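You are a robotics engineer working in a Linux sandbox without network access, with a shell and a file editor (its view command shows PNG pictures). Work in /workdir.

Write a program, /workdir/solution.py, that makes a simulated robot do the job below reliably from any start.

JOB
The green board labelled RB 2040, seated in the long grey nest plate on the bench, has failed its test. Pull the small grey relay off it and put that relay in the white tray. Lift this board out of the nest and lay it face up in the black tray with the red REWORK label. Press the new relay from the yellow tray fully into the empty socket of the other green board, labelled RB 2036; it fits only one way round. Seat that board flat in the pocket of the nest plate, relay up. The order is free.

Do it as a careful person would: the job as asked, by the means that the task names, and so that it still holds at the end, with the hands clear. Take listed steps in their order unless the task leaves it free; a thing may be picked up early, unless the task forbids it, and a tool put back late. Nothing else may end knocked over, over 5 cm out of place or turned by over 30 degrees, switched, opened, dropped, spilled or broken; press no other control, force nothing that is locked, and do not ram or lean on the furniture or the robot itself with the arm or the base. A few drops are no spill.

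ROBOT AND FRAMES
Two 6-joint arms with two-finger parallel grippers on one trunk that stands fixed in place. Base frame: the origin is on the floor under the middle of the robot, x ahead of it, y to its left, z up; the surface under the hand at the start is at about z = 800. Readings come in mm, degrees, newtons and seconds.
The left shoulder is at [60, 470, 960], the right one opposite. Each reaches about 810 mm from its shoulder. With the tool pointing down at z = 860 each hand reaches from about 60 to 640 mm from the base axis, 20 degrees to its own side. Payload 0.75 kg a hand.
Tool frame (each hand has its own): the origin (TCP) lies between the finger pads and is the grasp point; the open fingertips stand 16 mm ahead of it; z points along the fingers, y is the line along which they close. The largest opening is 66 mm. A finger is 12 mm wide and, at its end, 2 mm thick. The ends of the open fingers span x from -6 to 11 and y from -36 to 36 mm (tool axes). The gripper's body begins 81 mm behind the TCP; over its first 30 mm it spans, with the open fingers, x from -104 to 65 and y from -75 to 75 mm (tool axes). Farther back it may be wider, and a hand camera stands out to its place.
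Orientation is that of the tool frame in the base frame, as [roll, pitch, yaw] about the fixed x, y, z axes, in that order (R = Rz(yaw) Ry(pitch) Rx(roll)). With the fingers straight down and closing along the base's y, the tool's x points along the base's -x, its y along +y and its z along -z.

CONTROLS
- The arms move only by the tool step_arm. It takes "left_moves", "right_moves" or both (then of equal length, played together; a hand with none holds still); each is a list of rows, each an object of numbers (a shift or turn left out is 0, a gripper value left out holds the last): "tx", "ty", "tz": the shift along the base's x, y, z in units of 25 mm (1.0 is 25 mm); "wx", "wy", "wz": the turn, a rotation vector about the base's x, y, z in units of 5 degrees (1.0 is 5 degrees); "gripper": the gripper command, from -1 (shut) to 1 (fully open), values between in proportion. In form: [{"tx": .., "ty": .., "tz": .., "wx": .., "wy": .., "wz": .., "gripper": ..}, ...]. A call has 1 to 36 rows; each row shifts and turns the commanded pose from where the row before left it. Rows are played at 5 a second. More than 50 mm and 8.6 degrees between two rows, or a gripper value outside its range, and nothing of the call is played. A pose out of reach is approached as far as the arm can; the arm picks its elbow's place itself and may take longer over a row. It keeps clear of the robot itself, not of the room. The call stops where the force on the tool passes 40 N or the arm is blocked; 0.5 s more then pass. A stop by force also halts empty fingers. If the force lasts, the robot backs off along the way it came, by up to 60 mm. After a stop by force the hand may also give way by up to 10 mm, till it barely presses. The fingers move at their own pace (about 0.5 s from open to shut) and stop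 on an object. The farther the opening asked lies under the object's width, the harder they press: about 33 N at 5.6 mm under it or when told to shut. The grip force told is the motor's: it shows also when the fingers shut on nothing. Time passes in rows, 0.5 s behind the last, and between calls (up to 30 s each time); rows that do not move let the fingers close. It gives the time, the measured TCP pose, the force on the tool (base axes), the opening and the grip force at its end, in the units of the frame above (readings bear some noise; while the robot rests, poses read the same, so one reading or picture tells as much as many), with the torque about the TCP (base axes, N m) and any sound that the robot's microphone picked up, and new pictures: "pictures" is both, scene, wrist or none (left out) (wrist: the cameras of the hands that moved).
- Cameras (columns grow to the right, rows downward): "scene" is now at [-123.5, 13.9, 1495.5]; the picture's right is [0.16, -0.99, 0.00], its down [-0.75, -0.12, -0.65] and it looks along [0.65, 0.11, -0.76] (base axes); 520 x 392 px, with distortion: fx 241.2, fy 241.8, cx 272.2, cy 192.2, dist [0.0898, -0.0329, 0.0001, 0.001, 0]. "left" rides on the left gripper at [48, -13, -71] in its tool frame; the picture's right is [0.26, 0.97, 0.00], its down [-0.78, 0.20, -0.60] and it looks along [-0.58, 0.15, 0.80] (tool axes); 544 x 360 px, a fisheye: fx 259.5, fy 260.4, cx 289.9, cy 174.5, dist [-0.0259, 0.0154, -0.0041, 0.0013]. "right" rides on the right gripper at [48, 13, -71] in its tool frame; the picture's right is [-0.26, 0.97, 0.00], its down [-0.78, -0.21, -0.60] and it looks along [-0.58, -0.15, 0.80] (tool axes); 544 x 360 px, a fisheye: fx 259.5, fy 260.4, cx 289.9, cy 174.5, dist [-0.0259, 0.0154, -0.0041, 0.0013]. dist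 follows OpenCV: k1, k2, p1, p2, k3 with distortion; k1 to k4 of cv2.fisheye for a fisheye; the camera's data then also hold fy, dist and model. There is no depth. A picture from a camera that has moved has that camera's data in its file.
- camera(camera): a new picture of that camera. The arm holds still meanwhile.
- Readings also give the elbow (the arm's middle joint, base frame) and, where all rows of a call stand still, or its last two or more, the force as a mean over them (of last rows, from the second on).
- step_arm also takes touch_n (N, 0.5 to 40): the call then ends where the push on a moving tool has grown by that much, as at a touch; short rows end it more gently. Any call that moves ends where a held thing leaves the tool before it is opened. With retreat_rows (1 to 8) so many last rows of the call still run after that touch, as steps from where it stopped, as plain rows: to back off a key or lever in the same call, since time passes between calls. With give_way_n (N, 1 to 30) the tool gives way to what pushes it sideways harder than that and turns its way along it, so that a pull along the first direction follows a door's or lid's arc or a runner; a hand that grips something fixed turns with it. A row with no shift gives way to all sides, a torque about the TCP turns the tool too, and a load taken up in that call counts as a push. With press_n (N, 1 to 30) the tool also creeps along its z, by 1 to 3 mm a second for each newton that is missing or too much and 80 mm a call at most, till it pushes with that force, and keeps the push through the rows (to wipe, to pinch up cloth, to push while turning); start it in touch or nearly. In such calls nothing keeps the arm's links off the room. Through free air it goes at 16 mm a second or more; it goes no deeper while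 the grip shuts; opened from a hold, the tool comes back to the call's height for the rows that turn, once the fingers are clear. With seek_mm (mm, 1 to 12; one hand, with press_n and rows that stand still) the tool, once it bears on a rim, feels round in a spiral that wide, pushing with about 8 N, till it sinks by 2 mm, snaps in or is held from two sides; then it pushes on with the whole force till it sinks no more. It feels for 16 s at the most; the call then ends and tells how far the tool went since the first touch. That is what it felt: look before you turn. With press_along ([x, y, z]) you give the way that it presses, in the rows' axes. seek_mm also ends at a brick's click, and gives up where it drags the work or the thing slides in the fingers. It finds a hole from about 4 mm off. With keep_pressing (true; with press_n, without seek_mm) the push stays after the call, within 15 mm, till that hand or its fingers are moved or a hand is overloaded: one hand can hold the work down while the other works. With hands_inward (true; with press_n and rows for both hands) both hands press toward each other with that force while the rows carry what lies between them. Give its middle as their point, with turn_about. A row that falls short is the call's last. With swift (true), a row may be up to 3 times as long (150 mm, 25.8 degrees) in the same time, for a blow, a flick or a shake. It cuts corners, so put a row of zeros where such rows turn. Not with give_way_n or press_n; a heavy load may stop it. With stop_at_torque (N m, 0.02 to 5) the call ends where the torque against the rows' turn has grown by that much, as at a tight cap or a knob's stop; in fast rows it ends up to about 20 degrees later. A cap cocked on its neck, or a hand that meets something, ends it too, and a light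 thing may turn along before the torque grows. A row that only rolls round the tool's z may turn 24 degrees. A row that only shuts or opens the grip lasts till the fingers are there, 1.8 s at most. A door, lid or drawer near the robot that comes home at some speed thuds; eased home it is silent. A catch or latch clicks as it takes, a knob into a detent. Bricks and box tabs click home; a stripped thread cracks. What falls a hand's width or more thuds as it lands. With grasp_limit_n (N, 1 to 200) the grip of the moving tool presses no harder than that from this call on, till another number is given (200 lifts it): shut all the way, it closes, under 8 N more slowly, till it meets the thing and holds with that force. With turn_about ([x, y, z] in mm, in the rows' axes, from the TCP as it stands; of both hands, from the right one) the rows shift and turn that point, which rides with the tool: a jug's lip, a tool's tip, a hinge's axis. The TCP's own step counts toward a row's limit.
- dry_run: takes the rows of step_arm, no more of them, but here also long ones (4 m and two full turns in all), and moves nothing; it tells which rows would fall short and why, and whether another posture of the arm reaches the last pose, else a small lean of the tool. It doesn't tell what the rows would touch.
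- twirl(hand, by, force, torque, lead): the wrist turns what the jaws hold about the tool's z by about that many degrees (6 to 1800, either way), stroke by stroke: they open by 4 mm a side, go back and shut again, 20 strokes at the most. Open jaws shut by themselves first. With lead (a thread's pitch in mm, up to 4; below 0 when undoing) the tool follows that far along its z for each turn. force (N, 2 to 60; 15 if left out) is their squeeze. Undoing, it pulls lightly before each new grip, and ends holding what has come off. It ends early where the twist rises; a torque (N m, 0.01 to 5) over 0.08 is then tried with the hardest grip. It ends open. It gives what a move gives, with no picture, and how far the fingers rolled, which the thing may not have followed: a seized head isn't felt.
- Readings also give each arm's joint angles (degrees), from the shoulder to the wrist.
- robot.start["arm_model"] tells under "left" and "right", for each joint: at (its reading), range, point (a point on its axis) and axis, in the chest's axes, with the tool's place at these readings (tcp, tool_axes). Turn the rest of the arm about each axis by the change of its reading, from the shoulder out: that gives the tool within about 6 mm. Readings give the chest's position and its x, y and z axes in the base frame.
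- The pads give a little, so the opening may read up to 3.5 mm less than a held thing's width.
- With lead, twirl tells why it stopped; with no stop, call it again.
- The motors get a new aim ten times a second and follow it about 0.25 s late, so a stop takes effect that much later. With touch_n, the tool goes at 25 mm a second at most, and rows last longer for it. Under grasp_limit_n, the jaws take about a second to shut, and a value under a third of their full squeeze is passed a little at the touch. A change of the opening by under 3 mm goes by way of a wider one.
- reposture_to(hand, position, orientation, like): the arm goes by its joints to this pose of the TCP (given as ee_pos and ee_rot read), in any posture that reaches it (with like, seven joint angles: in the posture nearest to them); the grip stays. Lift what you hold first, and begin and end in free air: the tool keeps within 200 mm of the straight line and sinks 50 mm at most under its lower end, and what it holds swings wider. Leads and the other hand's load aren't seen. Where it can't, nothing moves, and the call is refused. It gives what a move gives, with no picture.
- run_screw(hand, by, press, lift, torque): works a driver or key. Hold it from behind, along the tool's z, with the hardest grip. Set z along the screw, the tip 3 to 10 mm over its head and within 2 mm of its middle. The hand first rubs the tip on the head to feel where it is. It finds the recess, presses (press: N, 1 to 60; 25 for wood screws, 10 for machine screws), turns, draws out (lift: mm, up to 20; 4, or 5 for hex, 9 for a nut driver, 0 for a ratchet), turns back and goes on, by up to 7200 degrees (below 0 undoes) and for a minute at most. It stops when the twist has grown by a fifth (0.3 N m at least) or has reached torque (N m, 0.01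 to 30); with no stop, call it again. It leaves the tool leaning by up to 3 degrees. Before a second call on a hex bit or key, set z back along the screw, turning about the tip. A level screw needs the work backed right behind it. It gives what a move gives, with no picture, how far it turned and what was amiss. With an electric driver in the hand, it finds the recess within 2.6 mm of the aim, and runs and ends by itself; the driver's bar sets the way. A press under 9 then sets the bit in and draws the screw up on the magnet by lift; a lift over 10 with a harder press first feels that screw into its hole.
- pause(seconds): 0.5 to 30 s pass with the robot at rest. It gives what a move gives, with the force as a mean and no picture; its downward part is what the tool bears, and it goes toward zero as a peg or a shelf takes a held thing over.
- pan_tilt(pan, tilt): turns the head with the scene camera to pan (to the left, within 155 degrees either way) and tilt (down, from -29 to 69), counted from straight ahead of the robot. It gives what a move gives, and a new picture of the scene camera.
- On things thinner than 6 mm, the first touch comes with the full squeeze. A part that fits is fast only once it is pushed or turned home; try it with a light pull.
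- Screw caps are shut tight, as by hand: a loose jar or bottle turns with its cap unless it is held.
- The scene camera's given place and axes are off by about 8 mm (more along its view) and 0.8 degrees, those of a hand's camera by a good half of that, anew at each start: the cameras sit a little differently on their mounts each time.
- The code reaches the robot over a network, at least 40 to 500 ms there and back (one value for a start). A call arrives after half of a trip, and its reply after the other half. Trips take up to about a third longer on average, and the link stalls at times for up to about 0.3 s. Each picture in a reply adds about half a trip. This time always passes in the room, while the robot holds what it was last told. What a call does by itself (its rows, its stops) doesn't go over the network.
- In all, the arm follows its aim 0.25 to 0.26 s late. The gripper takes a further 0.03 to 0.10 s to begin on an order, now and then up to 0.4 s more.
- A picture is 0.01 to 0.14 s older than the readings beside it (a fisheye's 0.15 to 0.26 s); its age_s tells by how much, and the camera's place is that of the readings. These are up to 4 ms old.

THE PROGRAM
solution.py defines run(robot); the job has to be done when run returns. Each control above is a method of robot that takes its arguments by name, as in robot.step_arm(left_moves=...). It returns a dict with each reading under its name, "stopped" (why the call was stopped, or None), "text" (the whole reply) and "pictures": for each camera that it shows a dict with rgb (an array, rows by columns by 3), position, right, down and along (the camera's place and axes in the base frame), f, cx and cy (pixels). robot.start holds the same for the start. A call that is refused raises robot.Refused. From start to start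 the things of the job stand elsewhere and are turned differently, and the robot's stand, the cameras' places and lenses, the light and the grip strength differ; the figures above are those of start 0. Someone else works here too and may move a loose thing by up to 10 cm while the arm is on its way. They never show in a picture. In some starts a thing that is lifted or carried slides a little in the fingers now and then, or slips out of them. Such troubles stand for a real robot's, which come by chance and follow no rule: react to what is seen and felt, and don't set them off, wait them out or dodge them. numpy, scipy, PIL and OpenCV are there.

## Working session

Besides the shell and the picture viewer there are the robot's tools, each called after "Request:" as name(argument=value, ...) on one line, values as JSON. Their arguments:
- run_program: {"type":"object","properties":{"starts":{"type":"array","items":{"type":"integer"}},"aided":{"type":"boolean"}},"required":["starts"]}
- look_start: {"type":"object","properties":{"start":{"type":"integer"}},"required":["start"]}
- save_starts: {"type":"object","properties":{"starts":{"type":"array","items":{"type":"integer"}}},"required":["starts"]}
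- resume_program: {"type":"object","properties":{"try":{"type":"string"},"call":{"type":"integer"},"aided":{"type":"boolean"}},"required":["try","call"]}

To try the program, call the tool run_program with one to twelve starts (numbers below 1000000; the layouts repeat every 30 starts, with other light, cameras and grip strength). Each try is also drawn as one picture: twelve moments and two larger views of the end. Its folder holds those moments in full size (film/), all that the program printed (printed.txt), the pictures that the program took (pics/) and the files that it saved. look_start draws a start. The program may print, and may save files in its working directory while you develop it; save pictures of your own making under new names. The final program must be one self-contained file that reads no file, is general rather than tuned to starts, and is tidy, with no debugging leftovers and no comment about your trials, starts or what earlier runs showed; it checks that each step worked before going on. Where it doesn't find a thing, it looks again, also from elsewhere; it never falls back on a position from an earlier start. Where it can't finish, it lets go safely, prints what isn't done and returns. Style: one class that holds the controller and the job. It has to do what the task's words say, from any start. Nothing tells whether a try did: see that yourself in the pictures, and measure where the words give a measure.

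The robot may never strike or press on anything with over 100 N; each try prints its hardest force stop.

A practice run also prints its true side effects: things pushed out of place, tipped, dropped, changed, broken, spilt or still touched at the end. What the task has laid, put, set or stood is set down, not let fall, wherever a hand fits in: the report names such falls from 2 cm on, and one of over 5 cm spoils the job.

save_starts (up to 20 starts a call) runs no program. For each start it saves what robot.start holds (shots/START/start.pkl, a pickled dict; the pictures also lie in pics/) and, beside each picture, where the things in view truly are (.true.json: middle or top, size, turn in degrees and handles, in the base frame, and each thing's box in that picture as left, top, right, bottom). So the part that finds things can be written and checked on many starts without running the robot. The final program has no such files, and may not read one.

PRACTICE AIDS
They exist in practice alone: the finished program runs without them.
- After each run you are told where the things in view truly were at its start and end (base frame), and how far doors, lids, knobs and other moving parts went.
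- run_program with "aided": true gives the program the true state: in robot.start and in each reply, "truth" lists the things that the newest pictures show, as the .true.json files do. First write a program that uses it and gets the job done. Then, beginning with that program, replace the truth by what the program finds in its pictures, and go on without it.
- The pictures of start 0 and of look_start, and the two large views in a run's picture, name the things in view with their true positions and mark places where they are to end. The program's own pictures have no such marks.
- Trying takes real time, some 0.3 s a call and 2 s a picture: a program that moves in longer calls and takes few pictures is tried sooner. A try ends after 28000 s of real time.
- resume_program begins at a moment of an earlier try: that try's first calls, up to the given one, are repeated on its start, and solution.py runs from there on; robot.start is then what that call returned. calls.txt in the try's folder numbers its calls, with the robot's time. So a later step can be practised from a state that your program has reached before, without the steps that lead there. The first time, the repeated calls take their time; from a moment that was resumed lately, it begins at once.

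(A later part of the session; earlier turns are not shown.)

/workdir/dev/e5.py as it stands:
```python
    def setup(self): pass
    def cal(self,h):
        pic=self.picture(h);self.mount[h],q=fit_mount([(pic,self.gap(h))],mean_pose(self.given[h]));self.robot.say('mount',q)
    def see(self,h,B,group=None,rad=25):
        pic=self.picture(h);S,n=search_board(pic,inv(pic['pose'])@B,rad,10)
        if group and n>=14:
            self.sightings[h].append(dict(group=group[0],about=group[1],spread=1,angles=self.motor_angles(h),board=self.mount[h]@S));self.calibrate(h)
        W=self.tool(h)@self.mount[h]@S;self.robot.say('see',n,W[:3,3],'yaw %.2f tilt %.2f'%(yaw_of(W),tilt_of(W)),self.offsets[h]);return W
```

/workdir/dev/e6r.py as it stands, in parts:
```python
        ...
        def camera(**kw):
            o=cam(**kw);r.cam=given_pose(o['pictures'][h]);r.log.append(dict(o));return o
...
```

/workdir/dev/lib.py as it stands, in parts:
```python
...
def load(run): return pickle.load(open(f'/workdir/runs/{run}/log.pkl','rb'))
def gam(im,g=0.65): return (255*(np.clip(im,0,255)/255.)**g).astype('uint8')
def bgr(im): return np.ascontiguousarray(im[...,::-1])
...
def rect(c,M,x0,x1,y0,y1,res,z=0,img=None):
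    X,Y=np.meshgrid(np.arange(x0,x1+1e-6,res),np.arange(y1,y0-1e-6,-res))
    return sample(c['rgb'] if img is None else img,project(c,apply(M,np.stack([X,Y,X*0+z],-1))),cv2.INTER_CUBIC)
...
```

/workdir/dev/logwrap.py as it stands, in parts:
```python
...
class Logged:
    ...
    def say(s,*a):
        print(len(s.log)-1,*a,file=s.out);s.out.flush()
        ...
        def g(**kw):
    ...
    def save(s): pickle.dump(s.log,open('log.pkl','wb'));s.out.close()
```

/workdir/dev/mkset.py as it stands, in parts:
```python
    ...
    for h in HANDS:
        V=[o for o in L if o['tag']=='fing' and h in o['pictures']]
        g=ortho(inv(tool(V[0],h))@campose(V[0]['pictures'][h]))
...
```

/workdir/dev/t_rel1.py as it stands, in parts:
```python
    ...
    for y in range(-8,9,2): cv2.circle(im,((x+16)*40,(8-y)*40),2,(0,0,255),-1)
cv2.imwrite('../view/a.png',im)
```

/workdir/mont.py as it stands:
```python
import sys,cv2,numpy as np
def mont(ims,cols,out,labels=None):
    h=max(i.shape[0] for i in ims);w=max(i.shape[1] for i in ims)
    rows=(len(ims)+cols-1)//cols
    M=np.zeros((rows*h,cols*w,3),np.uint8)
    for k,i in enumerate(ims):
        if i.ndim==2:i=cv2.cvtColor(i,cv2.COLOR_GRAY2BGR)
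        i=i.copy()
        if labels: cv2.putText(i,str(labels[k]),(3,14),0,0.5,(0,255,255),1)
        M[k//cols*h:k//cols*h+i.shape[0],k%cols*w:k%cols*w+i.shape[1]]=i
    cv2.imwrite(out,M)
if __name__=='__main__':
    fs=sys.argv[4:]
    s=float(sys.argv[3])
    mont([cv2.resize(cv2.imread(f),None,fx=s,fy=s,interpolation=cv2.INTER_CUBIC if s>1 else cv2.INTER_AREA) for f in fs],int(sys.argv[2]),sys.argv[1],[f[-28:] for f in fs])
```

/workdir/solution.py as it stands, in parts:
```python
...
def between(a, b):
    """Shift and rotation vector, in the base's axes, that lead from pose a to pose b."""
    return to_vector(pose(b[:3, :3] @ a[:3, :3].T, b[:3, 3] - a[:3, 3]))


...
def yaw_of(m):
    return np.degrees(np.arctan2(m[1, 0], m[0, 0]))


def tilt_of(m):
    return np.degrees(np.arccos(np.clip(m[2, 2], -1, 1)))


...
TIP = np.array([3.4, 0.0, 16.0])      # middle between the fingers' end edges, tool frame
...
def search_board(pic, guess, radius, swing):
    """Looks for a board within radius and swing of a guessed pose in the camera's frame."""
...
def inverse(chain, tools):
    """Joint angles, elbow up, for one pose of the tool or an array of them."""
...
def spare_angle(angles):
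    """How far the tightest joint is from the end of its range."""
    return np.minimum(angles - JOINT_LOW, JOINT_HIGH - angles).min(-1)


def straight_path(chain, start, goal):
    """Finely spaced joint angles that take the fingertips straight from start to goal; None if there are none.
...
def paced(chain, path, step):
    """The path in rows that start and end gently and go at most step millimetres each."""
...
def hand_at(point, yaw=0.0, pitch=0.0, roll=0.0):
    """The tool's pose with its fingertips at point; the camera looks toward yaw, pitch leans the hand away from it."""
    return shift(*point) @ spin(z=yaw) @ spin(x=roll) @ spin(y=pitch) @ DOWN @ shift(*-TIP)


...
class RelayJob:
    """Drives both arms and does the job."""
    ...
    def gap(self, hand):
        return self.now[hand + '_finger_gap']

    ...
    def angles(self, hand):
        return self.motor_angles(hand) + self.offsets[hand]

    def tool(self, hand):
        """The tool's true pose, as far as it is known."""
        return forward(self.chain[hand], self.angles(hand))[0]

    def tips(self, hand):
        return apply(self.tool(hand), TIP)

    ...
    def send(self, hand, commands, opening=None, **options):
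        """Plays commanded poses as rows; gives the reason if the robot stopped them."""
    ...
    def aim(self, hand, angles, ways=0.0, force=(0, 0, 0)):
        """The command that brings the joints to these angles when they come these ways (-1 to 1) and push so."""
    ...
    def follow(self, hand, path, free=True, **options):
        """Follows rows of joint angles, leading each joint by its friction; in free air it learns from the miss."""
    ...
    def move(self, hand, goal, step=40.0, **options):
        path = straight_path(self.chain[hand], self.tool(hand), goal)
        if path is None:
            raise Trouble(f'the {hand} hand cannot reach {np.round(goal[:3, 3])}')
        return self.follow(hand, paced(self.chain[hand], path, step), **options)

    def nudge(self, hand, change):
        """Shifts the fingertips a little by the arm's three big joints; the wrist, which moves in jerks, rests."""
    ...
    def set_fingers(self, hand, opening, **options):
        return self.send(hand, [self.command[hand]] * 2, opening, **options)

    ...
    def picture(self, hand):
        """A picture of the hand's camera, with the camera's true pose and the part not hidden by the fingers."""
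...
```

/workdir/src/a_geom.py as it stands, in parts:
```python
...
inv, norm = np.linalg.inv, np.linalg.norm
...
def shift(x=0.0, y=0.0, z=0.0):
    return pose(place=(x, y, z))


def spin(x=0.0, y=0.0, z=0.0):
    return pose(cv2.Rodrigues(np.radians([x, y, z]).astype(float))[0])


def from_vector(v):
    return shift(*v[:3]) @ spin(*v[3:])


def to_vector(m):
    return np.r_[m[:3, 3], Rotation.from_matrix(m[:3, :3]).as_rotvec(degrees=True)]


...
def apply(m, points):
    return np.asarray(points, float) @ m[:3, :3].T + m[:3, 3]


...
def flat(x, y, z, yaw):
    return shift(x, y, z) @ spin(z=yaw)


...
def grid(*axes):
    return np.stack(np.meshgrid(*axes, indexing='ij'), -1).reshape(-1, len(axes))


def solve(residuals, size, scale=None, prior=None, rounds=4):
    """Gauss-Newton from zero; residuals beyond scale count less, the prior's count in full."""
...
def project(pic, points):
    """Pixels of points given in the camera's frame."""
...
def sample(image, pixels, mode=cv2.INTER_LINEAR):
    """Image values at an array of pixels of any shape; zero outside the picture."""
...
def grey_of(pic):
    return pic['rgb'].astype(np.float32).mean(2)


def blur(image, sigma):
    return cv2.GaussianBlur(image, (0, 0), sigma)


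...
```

View /workdir/view/a.png

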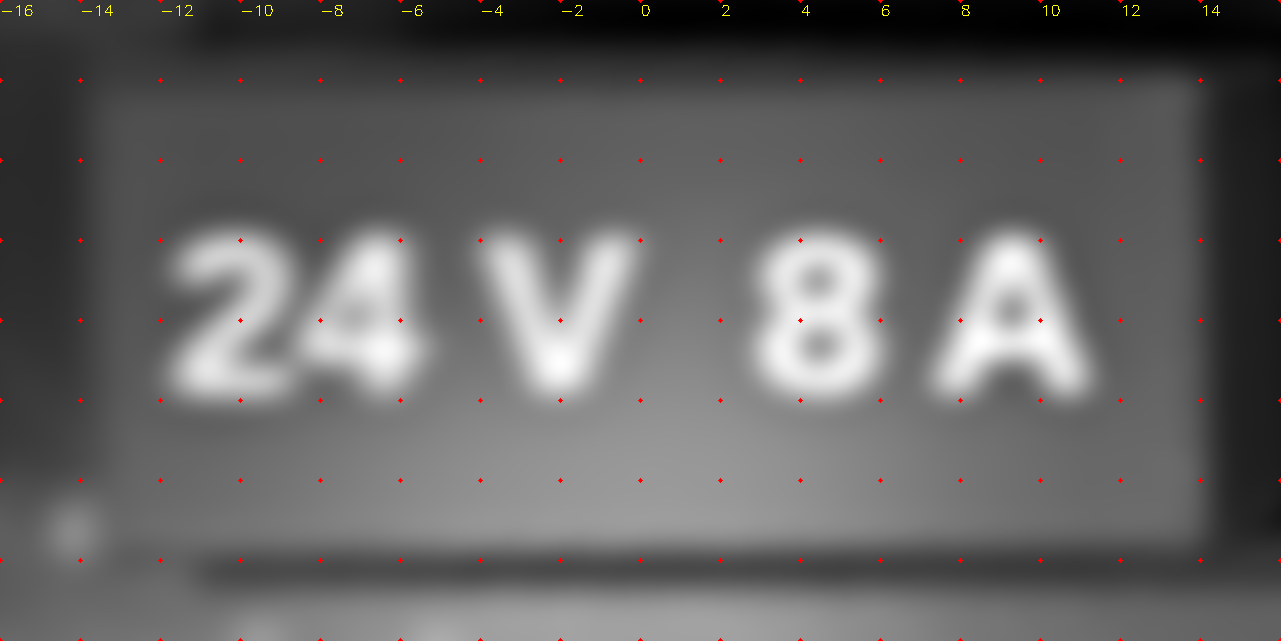

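```bash
cd /workdir && cat > src/c_relay.py <<'EOF'
# ---------------------------------------------------------------- the relays
# Relay frame: origin in the middle of the top, x along the print. The notch for the socket's key is at -x.

RELAY_HALF = np.array([14.0, 6.0])
RELAY_HIGH = 12.0
SEATED = shift(18, 4, 13.88)          # a relay that is fully home, in its board's frame
PRINT = (                             # the strokes of "24 V 8 A"
    ((-11.3, 1.2), (-10.8, 1.7), (-10, 1.85), (-9.3, 1.6), (-9.15, 0.9), (-9.6, 0.2), (-11.3, -1.5), (-9, -1.55)),
    ((-6.35, -1.65), (-6.35, 1.85), (-6.7, 1.8), (-8.3, -0.7), (-5.5, -0.7)),
    ((-3.4, 1.9), (-2.15, -1.6), (-1.85, -1.6), (-0.55, 1.9)),
    ((4.45, 0.2), (3.6, 0.6), (3.5, 1.4), (4.45, 1.85), (5.4, 1.4), (5.3, 0.6), (4.45, 0.2), (3.45, -0.3),
     (3.45, -1.15), (4.45, -1.6), (5.5, -1.15), (5.5, -0.3), (4.45, 0.2)),
    ((7.8, -1.65), (9.1, 1.85), (9.45, 1.85), (10.8, -1.65)), ((8.3, -0.55), (10.3, -0.55)))


def print_pattern(points, sigma):
    """How bright the print is at these points of the top, under a blur of sigma millimetres."""
    canvas = np.zeros((320, 640), np.float32)
    strokes = [np.round(20 * np.add(stroke, (16, 8))).astype(np.int32) for stroke in PRINT]
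    cv2.polylines(canvas, strokes, False, 1.0, 15)
    return sample(blur(canvas, 20 * sigma), 20 * (points[..., :2] + (16, 8)))


def fit_relay(pic, seen, spread):
    """Refines a relay's pose in the camera's frame on its print; gives the pose and the correlation.

    spread tells how far each shift and turn, in the relay's own axes, may be off."""
    points = grid(np.arange(-12.6, 12.3, 0.35), np.arange(-3.4, 3.7, 0.35), [0])
    shown = sample(pic['open'], project(pic, apply(seen, points))) > 0.99
    if shown.mean() < 0.6:
        return seen, 0.0
    points, start = points[shown], seen
    x, y = points[:, 0], points[:, 1]
    shading = np.linalg.qr(np.c_[x ** 0, x, x * x, x ** 3, y, x * y])[0]

    def contrast(values):
        values = values - shading @ (shading.T @ values)
        return values / (values.std() + 1e-6)

    for sigma in (1.5, 0.6):
        grey = blur(grey_of(pic), sigma).astype(float)
        wanted = contrast(print_pattern(points, np.hypot(sigma, 0.9) * norm(seen[:3, 3]) / pic['f']))

        def misses(v):
            pixels = project(pic, apply(seen @ from_vector(v), points))
            return contrast(ndimage.map_coordinates(grey, pixels.T[::-1], order=1, mode='nearest')) - wanted

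        seen = seen @ from_vector(solve(misses, 6, 0.7, lambda v: to_vector(inv(start) @ seen @ from_vector(v)) / spread, 6))
    return seen, 1 - (misses(np.zeros(6)) ** 2).mean() / 2


def search_relays(pic, guess, radius, swing, rise=2.0):
    """Upright relays within radius and swing of a guessed pose in the camera's frame: (pose, correlation), best first."""
    cell = 0.5
    across = np.arange(-radius - 16, radius + 16.1, cell)
    view = sample(grey_of(pic), project(pic, apply(guess, grid(across, across, [0])))).reshape(len(across), -1)
    view = blur(view, 0.8) - blur(view, 3.0)
    patch = grid(np.arange(-16, 16.1, cell), np.arange(-16, 16.1, cell), [0]).reshape(65, 65, 3)
    sigma = 0.9 * norm(guess[:3, 3]) / pic['f']
    trials = grid(np.arange(-swing, swing + 0.1, 5.0), (0.96, 1.0, 1.04))
    turned = np.array([apply(spin(z=-yaw), patch) / scale for yaw, scale in trials])
    guesses, eye = [], inv(guess)[:3, 3]
    for (yaw, scale), points, pattern in zip(trials, turned, print_pattern(turned, sigma)):
        window = (abs(points[..., :2]) < (12.7, 3.8)).all(-1).astype(np.float32)
        pattern = (blur(pattern, 0.8) - blur(pattern, 3.0)) * window
        energy = cv2.matchTemplate(view * view + 0.5, window, cv2.TM_CCORR)
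        match = cv2.matchTemplate(view, pattern / norm(pattern), cv2.TM_CCORR) / np.sqrt(np.maximum(energy, 1))
        for i, j in np.argwhere((match == cv2.dilate(match, np.ones((31, 31)))) & (match > 0.4)):
            place = np.array([i * cell - radius, j * cell - radius, 0])
            guesses.append((match[i, j], *(eye + (place - eye) / scale), yaw))
    found = [fit_relay(pic, guess @ flat(*g[1:]), [3, 3, rise, 0.3, 0.3, 5]) for g in sorted(guesses, reverse=True)[:10]]
    best = []
    for seen, match in sorted(found, key=lambda f: -f[1]):
        if all(norm(seen[:3, 3] - other[:3, 3]) > 14 for other, _ in best):
            best.append((seen, match))
    return best


EOF
cd dev; cat > t_rel2.py <<'EOF'
from lib import *
D=[d for d in pickle.load(open('set.pkl','rb')) if d['n']>=22]
G=np.c_[grid(np.arange(3,34.),np.arange(-3,12.)),np.full(31*15,14.)]
D=[d for d in D if sample(d['pic']['open'],project(d['pic'],apply(d['S'],G))).mean()>.8]
rng=np.random.default_rng(0)
for d in D[::4]:
    T=d['S']@SEATED;t=time.time();F=search_relays(d['pic'],T@flat(*rng.uniform(-10,10,2),rng.uniform(-2,2),rng.uniform(0,360)),40,180)
    fl=fit_relay(d['pic'],T@spin(z=180),[3,3,2,.3,.3,5])[1]
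    print(d['run'],d['tag'],int(norm(T[:3,3])),[(to_vector(inv(T)@s),round(float(m),2)) for s,m in F[:1]],[round(float(m),2) for s,m in F[1:]],'flip %.2f'%fl,'%.1fs'%(time.time()-t))
EOF
python t_rel2.py
```

```text
0 b1 148 [(array([-0.14,  0.31,  0.54,  0.07,  0.04, -0.56]), 0.96)] [] flip 0.35 0.6s
0 b1 164 [(array([-0.07,  0.14,  0.19,  0.04,  0.05, -0.17]), 0.99)] [] flip 0.45 0.6s
0 b1 126 [(array([ 0.06,  0.15,  0.17,  0.07,  0.15, -0.13]), 0.99)] [] flip 0.32 0.6s
0 b2 149 [(array([-23.35, -29.41,   7.86,   0.04,   0.29,  -0.07]), 0.71)] [0.69, 0.57] flip -0.16 0.6s
0 b2 201 [(array([-10.79, -30.66,  -0.46,   0.  ,   0.36,  -0.95]), 0.76)] [0.6, 0.59] flip 0.53 0.6s
0 b1 157 [(array([ 1.45, -0.06, -1.17,  0.02, -0.6 , -0.24]), 0.97)] [0.79] flip 0.57 0.6s
3 b2 212 [(array([ -28.6 ,   -6.58,  -20.12,    0.09,   -0.07, -177.3 ]), 0.81)] [0.76, 0.76, 0.71, 0.65, 0.63] flip 0.62 0.6s
3 b2 202 [(array([10.24, -7.89, -2.21,  0.04, -0.07,  2.89]), 0.74)] [0.65, 0.58] flip 0.61 0.6s
3 b1 175 [(array([-0.75,  0.99,  1.03, -0.02, -0.53, -0.32]), 0.97)] [] flip 0.62 0.6s
5 b1 175 [(array([ 0.07,  0.81,  0.92,  0.05,  0.06, -0.14]), 0.99)] [] flip 0.52 0.6s
5 b2 206 [(array([-14.69, -37.37,   0.53,  -0.02,   0.1 ,  -0.88]), 0.71)] [0.69] flip 0.67 0.6s
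5 b2 182 [(array([18.35, 18.85,  6.92,  0.04, -0.03, 14.2 ]), 0.62)] [0.57] flip 0.59 0.6s
8 b1 171 [(array([ 0.05,  0.31,  0.56,  0.02,  0.09, -0.39]), 0.98)] [] flip 0.89 0.6s
8 b1 161 [(array([ 0.03,  0.17,  0.1 , -0.06,  0.26, -0.19]), 0.98)] [] flip 0.51 0.6s
8 b2 157 [(array([ -29.28,  -16.02,    3.37,    0.46,    0.29, -177.59]), 0.73)] [0.7, 0.61] flip 0.51 0.6s
8 b1 201 [(array([-0.31,  0.15,  0.71,  0.03,  0.09, -0.12]), 0.98)] [] flip 0.47 0.6s
8 b1 200 [(array([-0.64,  0.78,  1.29, -0.03, -0.03, -0.41]), 0.98)] [] flip 0.56 0.6s
9 b1 163 [(array([-0.45, -0.08, -0.55, -0.05,  0.43, -0.36]), 0.98)] [] flip 0.85 0.6s
9 b1 164 [(array([ 0.07,  0.39,  0.68,  0.07,  0.25, -0.33]), 0.99)] [] flip 0.61 0.6s
9 b2 172 [(array([11.57, -8.9 , -2.88,  0.03, -0.09,  5.87]), 0.72)] [0.59, 0.58, 0.44] flip 0.35 0.6s
9 b2 213 [(array([12.82, -9.91, -1.33, -0.05, -0.09,  4.2 ]), 0.74)] [0.73, 0.51] flip 0.56 0.6s
9 b1 193 [(array([-0.3 ,  0.06,  0.64,  0.06, -0.12, -0.6 ]), 0.98)] [] flip 0.48 0.6s
16 b1 173 [(array([-0.21,  1.01,  1.09,  0.16, -0.02, -0.59]), 0.97)] [] flip 0.70 0.6s
16 b1 149 [(array([-0.3 , -0.21, -0.42,  0.04,  0.28, -0.37]), 0.99)] [] flip 0.39 0.6s
16 b2 176 [(array([-31.46, -18.54,   9.71,   0.27,   0.14,  -0.09]), 0.72)] [0.67, 0.62] flip 0.59 0.6s
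16 b2 193 [(array([10.28, -4.71, -5.12,  0.04, -0.12,  7.88]), 0.71)] [0.63, 0.6] flip 0.54 0.7s
16 b1 178 [(array([-0.07,  0.27,  0.02, -0.17, -0.31,  0.51]), 0.98)] [] flip 0.68 0.6s
007_start4 b1 118 [(array([-0.03,  0.02, -0.02, -0.05,  0.26, -0.1 ]), 0.99)] [] flip 0.32 0.6s
007_start4 b1 103 [(array([-0.01,  0.  ,  0.05,  0.01,  0.23, -0.12]), 0.97)] [] flip 0.25 0.6s
007_start4 b1 105 [(array([ 0.05,  0.02,  0.13,  0.05,  0.2 , -0.14]), 0.96)] [] flip 0.25 0.6s
007_start4 b1 106 [(array([ 0.01,  0.06,  0.01,  0.03,  0.19, -0.09]), 0.96)] [] flip 0.34 0.6s
007_start4 b1 103 [(array([-0.07, -0.  , -0.07,  0.  ,  0.26, -0.09]), 0.96)] [] flip 0.36 0.6s
007_start4 b1 106 [(array([-0.05,  0.03, -0.08, -0.02,  0.28, -0.19]), 0.97)] [] flip 0.33 0.6s
007_start4 b1 105 [(array([-0.03,  0.01, -0.03,  0.04,  0.24, -0.09]), 0.96)] [] flip 0.27 0.6s
009_start9 b1 123 [(array([-0.15,  0.05, -0.2 , -0.03,  0.23, -0.07]), 0.99)] [] flip 0.38 0.6s
009_start9 b1 108 [(array([-0.53, -0.03, -0.52, -0.05,  0.43, -0.1 ]), 0.98)] [] flip 0.39 0.6s
009_start9 b1 103 [(array([-0.64, -0.02, -0.62, -0.03,  0.54, -0.15]), 0.98)] [] flip 0.31 0.6s
```

```bash
cd /workdir && cat > dev/e8r.py <<'EOF'
def run(robot):
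    r=Logged(robot);j=RelayJob(r);r.job=j
    try:
        def mv(h,G,**k):
            j.move(h,G,**k);r.say('mv',h,between(G@shift(*TIP),j.tool(h)@shift(*TIP)))
        def tb():
            t=r.truth['empty-socket board'];return flat(*t['centre'][:2],801.6,t['yaw'])
        def tr():
            t=[t for t in r.relays if t['centre'][2]<815][0];return flat(*t['centre'][:2],816,t['yaw'])
        R=tr()
        mv('right',hand_at([330,-300,1000]));h='left'
        mv(h,R@hand_at([-60,0,90],-90));j.cal(h)
        for p,y,pt,ro in (([0,0,60],-80,0,0),([0,0,50],30,15,10),([0,0,45],-30,-15,0)):
            r.camera(camera='scene');B0=tb();mv(h,hand_at(B0[:3,3]+p,y,pt,ro));B=j.see(h,B0,(str(B0),B0))
        yaw=max((0,180),key=lambda y:min(spare_angle(inverse(j.chain[h],M@hand_at([0,0,0],y))) for M in (R,B)))
        mv(h,R@hand_at([0,0,40],yaw),opening=30);p=j.picture(h);R=tr()
        for z in (20,5):
            mv(h,R@hand_at([0,0,z],yaw),step=10);p=j.picture(h);S,m=search_relays(p,inv(p['pose'])@R,15,10)[0];W=p['pose']@S;R=flat(*W[:3,3],yaw_of(W));r.say('relay',m,to_vector(R))
        mv(h,R@hand_at([0,0,-5.5],yaw),step=4);j.set_fingers(h,0);H=inv(j.tool(h))@R
        def inhand(H):
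            p=j.picture(h);S,m=search_relays(p,inv(j.mount[h])@H,5,5)[0];H=j.mount[h]@S;r.say('held %.2f'%m,to_vector(inv(H)@inv(hand_at([0,0,0],yaw))),j.gap(h));return H,p
        H,p=inhand(H)
        mv(h,R@hand_at([0,0,50],yaw),step=10);H,p=inhand(H)
        r.camera(camera='scene');B=tb();mv(h,B@shift(z=50)@SEATED@inv(H));B=j.see(h,B)
        def rel(tag):
            nonlocal H,B
            H,p=inhand(H);S,n=search_board(p,inv(p['pose'])@B,10,5);B=p['pose']@S;e=to_vector(inv(SEATED)@inv(S)@inv(j.mount[h])@H)
            r.say(tag,n,'rel',e,'board',B[:3,3],'%.1f %.1f'%(yaw_of(B),tilt_of(B)),j.now['left_wrist_force'],[t['foot_top_z'] for t in r.relays]);return e
        mv(h,B@shift(z=15)@SEATED@inv(H),step=10);rel('hover')
        for d in ((2.5,0),(0,2.5),(-2,0),(0,-2),(1.2,0),(0,1.2),(-1,0),(0,-1),(0,0),(0,0),(0,0),(0,0)):
            mv(h,B@shift(*d,6)@SEATED@inv(H),step=3,free=False)
            G=B@shift(*d,4)@SEATED@inv(H);j.nudge(h,apply(G,TIP)-j.tips(h))
            G=B@shift(*d,-1)@SEATED@inv(H);j.follow(h,paced(j.chain[h],straight_path(j.chain[h],j.tool(h),G),1.5),free=False);e=rel(d)
            if d==(0,0) and e[2]<1.7: break
        q=j.angles(h)
        for F in (4,8,12,16,0):
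            s=j.send(h,[j.aim(h,q,0,(0,0,-F))]*4);rel('F%d'%F)
        mv(h,shift(z=6)@j.tool(h),step=3,free=False);rel('lift')
        mv(h,shift(z=-8)@j.tool(h),step=3,free=False);j.set_fingers(h,30);mv(h,shift(z=80)@j.tool(h),opening=66);mv(h,hand_at([330,250,950]))
        t=r.truth['relay board'];B0=B=flat(*t['centre'][:2],811.6,90)
        h='right';mv(h,hand_at([380,-80,920],30));j.cal(h);B=B0
        for p,y,pt,ro in (([0,0,60],-60,-25,0),([0,0,50],0,-20,-10),([0,0,45],-100,-25,10)):
            mv(h,B@hand_at(p,y,pt,ro));B=j.see(h,B,(1,B0))
        mv('right',hand_at([350,-60,850],0))
        mv('left',hand_at([350,120,960],-90,-50))
        for y in (-90,-45,0,45,90,135,180):
            mv('right',hand_at([350,-60,850],y),opening=11)
            p=j.picture('left');r.log[-1].update(cam=p['pose'],other=j.tool('right'))
    finally: r.save()
EOF
cat src/[a-m]_*.py dev/e5.py dev/logwrap.py dev/e8r.py > solution.py
```

```text
(no output)
```

Request:
run_program(starts=[9], aided=true)

```text
start 9: the program ran to its end; ended at 226 s after 105 calls; force stops 0; side effects: none; picture: runs/010_start9/film.png
truly, at the start (base frame, mm): relay board middle [455.0, 10.0, 816.0], turned 90.0 degrees; plug-in relay middle [451.0, 28.0, 820.0], turned 90.0 degrees; weighing tray middle [275.0, 10.0, 817.0], turned 90.0 degrees; rework tray top [285.0, -210.0, 804.0], turned 90.0 degrees; empty-socket board middle [276.0, 165.0, 806.0], turned 178.0 degrees; grey nest pocket top [455.0, 10.0, 809.0], turned 90.0 degrees; plug-in relay middle [400.0, 265.0, 810.0], turned 90.0 degrees; relay tray middle [385.0, 290.0, 809.0], turned 90.0 degrees; nest plate middle [455.0, -20.0, 812.0], turned 90.0 degrees; rework tray middle [285.0, -210.0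, 811.0], turned 90.0 degrees; start button middle [555.0, 497.0, 860.0], slid to -0.0 (shut 0.0, open 4.0)
truly, at the end (base frame, mm): relay board middle [455.0, 10.0, 816.0], turned 90.0 degrees; plug-in relay middle [451.0, 28.0, 820.0], turned 90.0 degrees; weighing tray middle [275.0, 10.0, 817.0], turned 90.0 degrees; rework tray top [285.0, -210.0, 804.0], turned 90.0 degrees; empty-socket board middle [274.0, 163.0, 806.0], turned 177.0 degrees; grey nest pocket top [455.0, 10.0, 809.0], turned 90.0 degrees; nest plate middle [455.0, -20.0, 812.0], turned 90.0 degrees; rework tray middle [285.0, -210.0, 811.0], turned 90.0 degrees; plug-in relay middle [256.0, 160.0, 809.0], turned 178.0 degrees; relay tray middle [385.0, 290.0, 809.0], turned 90.0 degrees
truly, parts that move: start button slides from 0 (shut) to 4 (open) mm: -0 at the start, -0 to -0 on the way, -0 at the end; lid valve lever turns from -25 (shut) to 25 (open) degrees: -25 at the start, -25 to -25 on the way, -25 at the end; tool drawer slides from 0 (shut) to 380 (open) mm: 0 at the start, 0 to 0 on the way, 0 at the end; emergency stop button slides from 0 (shut) to 8 (open) mm: 0 at the start, 0 to 0 on the way, 0 at the end; reset button slides from 0 (shut) to 4 (open) mm: -0 at the start, -0 to -0 on the way, -0 at the end; outer clamp bar turns from 0 (shut) to 88 (open) degrees: 0 at the start, 0 to 0 on the way, 0 at the end; outer toggle clamp turns from 0 (shut) to 58 (open) degrees: -0 at the start, -0 to -0 on the way, -0 at the end; mode dial turns from 0 (shut) to 120 (open) degrees: 0 at the start, 0 to 0 on the way, 0 at the end
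```

```bash
cd /workdir && cut -c1-200 runs/010_start9/dbg.txt
```

```text
1 mv right [ 0.48 -1.05  2.58  0.5  -0.3  -0.2 ]
2 mv left [ 1.38 -0.19  1.68 -0.3  -0.3   0.1 ]
3 mount 1.0
5 mv left [-0.96 -0.62 -1.59  0.09  0.63 -0.1 ]
6 see 37 [277.49 165.31 800.9 ] yaw 178.45 tilt 0.03 [-0.02 -0.02 -0.02  0.74  0.03 -0.02]
8 mv left [-1.34  2.32 -2.5   0.68 -0.26  0.03]
9 see 35 [276.2  166.4  800.72] yaw 178.55 tilt 0.09 [-0.03 -0.02  0.1   0.68 -0.09 -0.15]
11 mv left [ 1.49 -1.92  3.67 -0.54 -0.2   0.06]
12 see 29 [276.85 166.25 800.88] yaw 178.26 tilt 0.13 [-0.06 -0.06  0.17  0.76 -0.09  0.12]
13 mv left [-1.4   1.5  -1.3   0.26  1.17  0.02]
15 mv left [ 0.82 -2.85  1.63  0.04 -0.13 -0.02]
16 relay 0.9446886778983785 [400.61 266.1  814.28   0.     0.    90.17]
17 mv left [-1.53 -0.02  0.94 -0.38 -0.01  0.08]
18 relay 0.9812547705471255 [400.2  266.02 814.58   0.     0.    90.11]
19 mv left [ 0.47  0.61 -1.11  0.01  0.   -0.08]
21 held 0.98 [ 0.53  0.11 -7.3   0.12 -0.35 -0.02] 11.6
22 mv left [ 0.59  0.41 -2.59  0.06  0.16 -0.08]
23 held 0.98 [ 0.64  0.13 -7.14  0.15 -0.54  0.01] 11.6
25 mv left [ 0.34 -0.24  0.03 -0.1  -0.56  0.29]
26 see 21 [276.64 166.25 801.03] yaw 178.25 tilt 0.40 [-0.06 -0.06  0.17  0.76 -0.09  0.12]
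27 mv left [ 0.6   1.05  1.59 -0.27 -0.5  -0.03]
28 held 0.98 [ 0.86  0.2  -6.83  0.2  -0.79  0.06] 11.6
28 hover 20 rel [-0.73 -0.99 16.26  0.65  1.16 -0.15] board [276.7  166.06 801.12] 178.3 0.1 [0.7, -2.7, 0.3] [[814.0, 826.0], [820.0, 832.0]]
29 mv left [-0.77 -0.69 -0.31 -0.06  0.16 -0.33]
32 held 0.98 [ 0.98  0.25 -6.68  0.23 -0.99  0.06] 11.6
32 (2.5, 0) 19 rel [ 2.12  0.52  1.57 -0.23  0.27 -0.14] board [277.18 165.33 801.  ] 178.2 0.1 [1.3, -2.2, 9.0] [[814.0, 826.0], [806.0, 818.0]]
33 mv left [-0.52 -0.14 -0.61  0.04  0.12 -0.15]
36 held 0.98 [ 1.11  0.28 -6.49  0.25 -1.19  0.07] 11.6
36 (0, 2.5) 18 rel [-1.03  3.16  1.47  0.14  0.34 -0.3 ] board [277.49 164.65 801.41] 178.4 0.1 [2.6, -3.0, 7.5] [[814.0, 826.0], [806.0, 818.0]]
37 mv left [-0.8  -0.67 -1.02 -0.08  0.17 -0.32]
40 held 0.98 [ 1.24  0.29 -6.32  0.27 -1.41  0.09] 11.6
40 (-2, 0) 18 rel [-3.39  1.47  2.42  0.24  0.5  -0.02] board [277.62 163.66 801.23] 178.3 0.3 [1.9, -5.2, 8.2] [[814.0, 826.0], [807.0, 819.0]]
41 mv left [-0.29  1.18 -0.38  0.02  0.09  0.  ]
44 held 0.98 [ 1.32  0.3  -6.2   0.31 -1.56  0.1 ] 11.6
44 (0, -2) 18 rel [-0.99 -0.25  0.67  0.57  0.53 -0.25] board [278.18 163.99 801.42] 178.5 0.0 [0.4, -1.5, 1.2] [[814.0, 826.0], [805.0, 818.0]]
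45 mv left [-0.56  0.63  0.2   0.04  0.07  0.03]
48 held 0.98 [ 1.59  0.37 -5.86  0.34 -1.67  0.24] 11.6
48 (1.2, 0) 18 rel [ 0.62  0.27  0.51  0.27  0.06 -0.37] board [278.96 163.63 801.17] 178.6 0.2 [4.8, -8.5, 5.9] [[814.0, 826.0], [805.0, 818.0]]
49 mv left [ 0.08  0.88 -0.38 -0.01 -0.17 -0.28]
52 held 0.98 [ 1.64  0.38 -5.78  0.36 -1.79  0.26] 11.6
52 (0, 1.2) 17 rel [-1.73  0.03 -0.66  0.25  0.3  -0.88] board [277.8  161.73 801.32] 179.4 0.1 [5.6, -6.5, 2.0] [[814.0, 826.0], [804.0, 817.0]]
53 mv left [ 1.22 -1.    1.29 -0.3  -0.23 -0.15]
56 held 0.98 [ 1.64  0.38 -5.79  0.39 -1.83  0.27] 11.6
56 (-1, 0) 19 rel [-1.53  0.04 -0.51 -0.14  0.17  0.37] board [277.5  162.15 801.24] 178.9 0.1 [2.1, -3.1, 0.2] [[814.0, 826.0], [804.0, 817.0]]
57 mv left [-0.    0.5  -0.23  0.05  0.04 -0.13]
59 NOTE heard snap
60 held 0.98 [ 1.74  0.41 -5.64  0.42 -1.95  0.27] 11.6
60 (0, -1) 19 rel [-1.43 -0.29 -1.86 -0.19  0.6   0.68] board [276.1  162.75 801.58] 178.1 0.5 [-1.3, 1.2, -0.1] [[814.0, 826.0], [804.0, 816.0]]
61 mv left [-0.38  0.27 -0.67 -0.01  0.02  0.29]
64 held 0.98 [ 1.61  0.36 -5.82  0.44 -2.1   0.1 ] 11.6
64 (0, 0) 20 rel [-1.06 -0.22 -1.62 -0.15  1.78  0.88] board [274.87 162.6  803.14] 177.3 2.0 [-3.0, 6.1, 0.8] [[814.0, 826.0], [805.0, 818.0]]
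66 held 0.98 [ 1.39  0.28 -6.15  0.47 -2.32  0.11] 11.6
66 F4 19 rel [-0.86 -0.14 -1.31  0.05  1.43  0.9 ] board [274.64 162.95 802.29] 177.3 1.4 [-2.3, 3.8, 3.5] [[814.0, 826.0], [805.0, 817.0]]
68 held 0.98 [ 0.87  0.22 -6.95  0.48 -2.57  0.13] 11.6
68 F8 20 rel [-0.41 -0.08 -0.55 -0.08  0.42  1.07] board [274.36 163.9  801.17] 176.9 0.2 [2.2, -4.7, 8.8] [[814.0, 826.0], [804.0, 816.0]]
70 held 0.98 [ 0.82  0.21 -7.04  0.47 -2.8   0.1 ] 11.6
70 F12 20 rel [-0.33 -0.06 -0.46 -0.15  0.47  1.1 ] board [274.32 164.36 800.86] 176.8 0.1 [5.5, -6.4, 17.7] [[814.0, 826.0], [803.0, 815.0]]
72 held 0.98 [ 0.89  0.21 -6.96  0.46 -3.02  0.13] 11.6
72 F16 19 rel [-0.35 -0.11 -0.53  0.07  0.78  1.09] board [273.88 165.05 800.9 ] 176.8 0.0 [3.2, -5.5, 24.3] [[814.0, 826.0], [803.0, 815.0]]
74 held 0.98 [ 1.    0.25 -6.81  0.46 -3.19  0.16] 11.6
74 F0 19 rel [-0.43 -0.11 -0.7  -0.07  1.02  1.01] board [273.99 164.61 802.27] 177.4 0.1 [-5.1, 8.2, -2.9] [[814.0, 826.0], [805.0, 816.0]]
75 mv left [ 0.02  0.11 -0.24 -0.03 -0.05 -0.08]
76 held 0.98 [ 1.08  0.27 -6.68  0.46 -3.36  0.16] 11.6
76 lift 19 rel [-0.51 -0.12 -0.84 -0.1   1.17  0.99] board [274.14 164.72 808.13] 177.3 0.1 [-3.2, 2.5, -5.3] [[814.0, 826.0], [811.0, 822.0]]
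77 mv left [ 0.36 -0.08  0.75 -0.07 -0.06  0.08]
79 mv left [ 1.19 -0.18  0.25  0.06 -0.09  0.15]
80 mv left [ 1.05 -1.7   0.15 -0.13 -0.05 -0.31]
81 mv right [-3.62  0.8  -2.08 -0.29  0.3   0.3 ]
82 mount 1.0
83 mv right [ 0.4  -0.57 -1.94  0.26  0.27  0.27]
84 see 28 [458.16  13.22 811.18] yaw 88.47 tilt 0.07 [ 0.01 -0.15 -0.28  0.85 -0.74  1.  ]
85 mv right [-1.23  0.37 -1.01 -0.46  0.54  0.41]
86 see 28 [456.71  14.7  812.65] yaw 89.78 tilt 0.18 [-0.09 -0.22 -0.46  1.8  -0.75 -0.89]
87 mv right [-1.    0.3   0.23  0.12 -0.9  -0.08]
88 see 27 [457.76  14.97 811.8 ] yaw 90.20 tilt 0.16 [-0.12 -0.15 -0.42  1.91 -0.88 -1.38]
89 mv right [ 0.46  2.2  -1.02  0.11 -0.14 -0.2 ]
91 mv left [ 0.46  0.56 -0.85  0.12  0.41 -0.35]
92 mv right [ 0.   -1.76  1.2  -0.79 -0.13  0.13]
94 mv right [-0.77  1.46  2.16  0.02 -0.12  0.09]
96 mv right [-0.03 -0.04  0.63  0.42  0.03  0.29]
98 mv right [ 0.58 -0.62  0.36  0.32  0.58 -0.36]
100 mv right [-0.71 -0.87  0.29 -0.17  0.67  0.13]
102 mv right [ 0.97 -0.67 -1.27 -0.41  0.21 -0.41]
104 mv right [-0.58 -1.44 -0.34 -0.7  -0.   -0.01]
```

```bash
cd /workdir/dev && cat > t_shape.py <<'EOF'
from lib import *
L=[o for o in load('010_start9') if 'other' in o]
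BOX=eval(sys.argv[1]) if len(sys.argv)>1 else []
ims=[]
for o in L[:6]:
    c=o['pictures']['left'];S=inv(o['cam'])@o['other'];eye=inv(S)[:3,3];a=np.degrees(np.arctan2(eye[1],eye[0]))
    P=spin(z=a-90)@spin(x=-90)
    im=bgr(gam(rect(c,S@P,-130,130,-30,240,.5),.45));e=apply(inv(P),eye)
    for b in BOX:
        C=apply(inv(P),grid(b[0:2],b[2:4],b[4:6]));C=e+(C-e)*(e[2]/(e[2]-C[:,2:]));U=np.c_[(C[:,0]+130)*2,(240-C[:,1])*2].astype(int)
        for i in range(8):
            for k in (1,2,4):
                if not i&k: cv2.line(im,tuple(U[i].tolist()),tuple(U[i|k].tolist()),(0,255,255),1)
    cv2.putText(im,str(eye.round()),(5,15),0,.5,(0,0,255));ims.append(im)
mont(ims,3,'../view/a.png')
EOF
python t_shape.py
```

```text
(no output)
```

View /workdir/view/a.png

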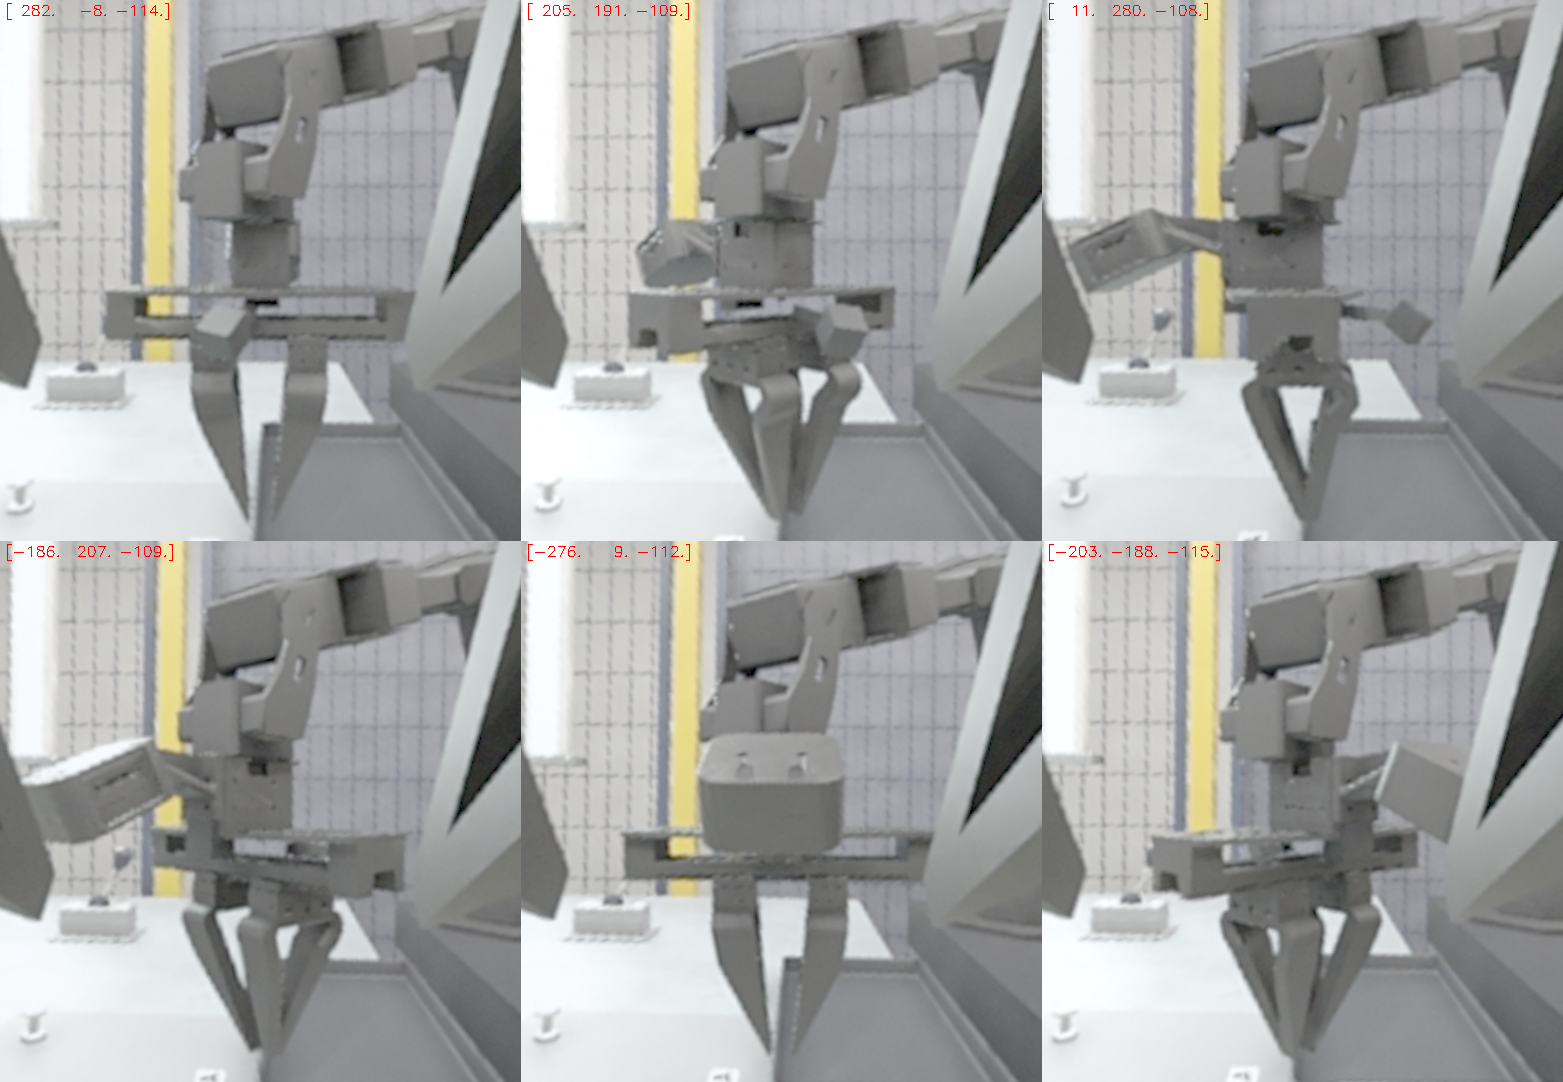

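```bash
cd /workdir && cat >> src/d_arm.py <<'EOF'
def hand_balls(hand):
    """Spheres (x, y, z, radius; tool frame) that cover a hand, from the middle of its fingers to its wrist."""
    side = -1 if hand == 'left' else 1
    pairs = [(1, 14, -12, 12), (0, 19, -30, 17), (-1, 24, -52, 24), (-3, 20, -90, 22), (-3, 58, -90, 21),
             (-88, 10, -113, 21), (-60, 10, -122, 18)]
    singles = [(51, 13 * side, -81, 15), (-12, 0, -118, 32), (0, 0, -160, 45), (0, 0, -195, 40)]
    return np.r_[pairs, np.multiply(pairs, (1, -1, 1, 1)), singles]


def ball_places(tools, balls):
    return np.einsum('...ij,nj->...ni', tools[..., :3, :3], balls[:, :3]) + tools[..., None, :3, 3]


def hands_apart(left, right):
    """The free distance between the hands at these poses, or arrays of poses."""
    a, b = hand_balls('left'), hand_balls('right')
    distance = norm(ball_places(left, a)[..., :, None, :] - ball_places(right, b)[..., None, :, :], axis=-1)
    return (distance - a[:, 3, None] - b[:, 3]).min((-1, -2))


EOF
cd dev; cat > t_rel3.py <<'EOF'
from lib import *
import lib
D=[d for d in pickle.load(open('set.pkl','rb')) if d['n']>=22 and d['tag']=='b1']
G=np.c_[grid(np.arange(3,34.),np.arange(-3,12.)),np.full(31*15,14.)]
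D=[d for d in D if sample(d['pic']['open'],project(d['pic'],apply(d['S'],G))).mean()>.8 and norm(apply(d['S'],[18,4,14]))<150]
P0=PRINT
for sy in (0.95,0.98,1,1.02,1.05):
    lib.PRINT=[np.array(s)*[1,sy] for s in P0]
    for sp in (0.02,3):
        E=np.array([np.r_[to_vector(inv(d['S']@SEATED)@f[0]),f[1]] for d in D[::2] for f in [fit_relay(d['pic'],d['S']@SEATED,[3,3,3,sp,sp,5])]])
        print(sy,sp,len(E),E.mean(0).round(3).tolist(),E.std(0))
EOF
python t_rel3.py
```

```text
0.95 0.02 25 [0.15, 0.129, 0.341, -0.0, 0.0, -0.136, 0.969] [0.17 0.12 0.18 0.   0.   0.12 0.01]
0.95 3 25 [-0.252, -0.058, -0.427, -1.41, 1.173, -0.357, 0.97] [0.3  0.22 0.46 1.25 0.76 0.36 0.01]
0.98 0.02 25 [0.109, 0.121, 0.263, -0.0, 0.001, -0.117, 0.969] [0.14 0.11 0.18 0.   0.   0.13 0.01]
0.98 3 25 [-0.731, -0.195, -1.212, -0.291, 2.183, -0.516, 0.97] [0.53 0.33 0.63 1.41 0.94 0.38 0.01]
1 0.02 25 [0.086, 0.103, 0.208, -0.0, 0.001, -0.14, 0.967] [0.15 0.1  0.19 0.   0.   0.13 0.01]
1 3 25 [-1.156, -0.341, -1.889, 0.748, 3.062, -0.723, 0.97] [0.85 0.47 0.84 1.75 1.14 0.44 0.01]
1.02 0.02 25 [0.07, 0.098, 0.177, 0.0, 0.001, -0.163, 0.964] [0.14 0.1  0.19 0.   0.   0.13 0.01]
1.02 3 25 [-1.572, -0.455, -2.539, 2.285, 4.015, -0.964, 0.969] [1.22 0.54 1.14 2.33 1.48 0.45 0.01]
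1.05 0.02 25 [0.032, 0.091, 0.098, 0.0, 0.002, -0.167, 0.96] [0.13 0.09 0.2  0.   0.   0.15 0.01]
1.05 3 25 [-2.07, -0.606, -3.291, 4.289, 5.132, -1.309, 0.968] [1.68 0.73 1.51 3.25 1.82 0.54 0.01]
```

```bash
cd /workdir && python - <<'EOF'
import re
s=open('src/c_relay.py').read()
a=s.index("    ((-11.3, 1.2)");b=s.index("\n\n\ndef print_pattern")
s=s[:a]+"""    ((-11.35, 1.15), (-10.85, 1.6), (-10.05, 1.75), (-9.3, 1.5), (-9.2, 0.85), (-9.6, 0.2), (-11.35, -1.4), (-9, -1.45)),
    ((-6.35, -1.55), (-6.35, 1.75), (-6.7, 1.7), (-8.3, -0.65), (-5.5, -0.65)),
    ((-3.4, 1.8), (-2.15, -1.5), (-1.85, -1.5), (-0.55, 1.8)),
    ((4.45, 0.2), (3.6, 0.55), (3.5, 1.3), (4.45, 1.7), (5.4, 1.3), (5.3, 0.55), (4.45, 0.2), (3.45, -0.3),
     (3.45, -1.05), (4.45, -1.5), (5.5, -1.05), (5.5, -0.3), (4.45, 0.2)),
    ((7.85, -1.55), (9.1, 1.75), (9.5, 1.75), (10.85, -1.55)), ((8.3, -0.5), (10.3, -0.5)))"""+s[b:]
s=s.replace("[3, 3, rise, 0.3, 0.3, 5]","[3, 3, rise, 0.05, 0.05, 5]")
open('src/c_relay.py','w').write(s)
EOF
cd dev; sed -i 's/for sy in .*/for sy in (1,):/' t_rel3.py; python t_rel3.py; cd ..
cat > dev/e9r.py <<'EOF'
def run(robot):
    r=Logged(robot);j=RelayJob(r);r.job=j
    try:
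        def mv(h,G,**k):
            j.move(h,G,**k);r.say('mv',h,between(G@shift(*TIP),j.tool(h)@shift(*TIP)),j.angles(h).round(),'apart %.0f'%hands_apart(j.tool('left'),j.tool('right')),[k for k in j.now if 'reach' in k])
        t=r.truth['relay board'];B0=B=flat(*t['centre'][:2],811.6,90)
        mv('right',hand_at([330,-300,950]));j.cal('right');h='left'
        mv(h,B@hand_at([30,50,110],-90));j.cal(h)
        for p,y,pt,ro in (([10,0,60],-120,-20,0),([10,0,50],-180,-10,10),([15,0,45],-180,-30,0)):
            mv(h,B@hand_at(p,y,pt,ro));B=j.see(h,B,(1,B0))
        G=hand_at([18,4,8],180,-32)
        mv(h,shift(z=14)@B@G,opening=26);B=j.see(h,B);mv(h,B@G,step=4);H=inv(j.tool(h))@B;j.set_fingers(h,0)
        def state(tag):
            p=j.picture('left');S,n=search_board(p,inv(j.mount['left'])@H,10,5)
            r.say(tag,n,'board in hand',to_vector(inv(H)@j.mount['left']@S),j.tips('left'),j.now['left_wrist_force'],j.gap('left'),j.tips('right'),j.now['right_wrist_force'],[(t['centre'],t['tilt']) for t in [r.truth['relay board']]+r.relays[:1]])
        state('gripped');mv(h,shift(z=60)@B@G,step=10);state('lifted')
        T=flat(285,-148,805.6,90);mv(h,shift(z=66)@T@inv(H));state('carried');r.camera(camera='scene')
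        mv(h,shift(z=8)@T@inv(H),step=10);mv(h,shift(z=-2)@T@inv(H),step=3,free=False);state('down')
        h='right'
        for p,y,pt in (([-10,0,60],-20,-25),([-20,0,40],-60,-35)):
            mv(h,B0@hand_at([-150,0,100],y,pt));mv(h,B0@hand_at(p,y,pt));j.picture(h)
        mv(h,B0@hand_at([-250,0,100],y,pt))
        B=T
        for p,y,pt in (([-80,0,80],-30,-20),([-60,0,60],0,-35)):
            mv(h,B@hand_at(p,y,pt));B=j.see(h,B,(1,T))
        mv(h,B@hand_at([-35,4,25],0,-45),opening=25);B=j.see(h,B,(1,T))
        mv(h,B@hand_at([-18,4,12],0,-45),opening=0,step=5);mv(h,B@hand_at([-16,4,2],0,-45),step=3,free=False);state('touch')
        q=j.angles(h);j.send(h,[j.aim(h,q,0,(0,0,-F)) for F in (3,6,9,12,12)]);state('hold');j.picture(h);r.camera(camera='scene')
        h='left';q=j.angles(h)
        for F in (2,4,6,8,10,12,14,17,20):
            j.send(h,[j.aim(h,q,0,(0,0,F))]*3);state('pull%d'%F)
            if j.tips(h)[2]>830: break
        r.camera(camera='scene')
    finally: r.save()
EOF
cat src/[a-m]_*.py dev/e5.py dev/logwrap.py dev/e9r.py > solution.py
```

```text
1 0.02 25 [0.04, 0.074, 0.119, -0.0, 0.0, -0.147, 0.969] [0.14 0.08 0.19 0.   0.   0.12 0.01]
1 3 25 [-0.252, -0.082, -0.45, -1.653, 0.88, -0.321, 0.97] [0.33 0.23 0.46 1.26 0.72 0.32 0.01]
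```

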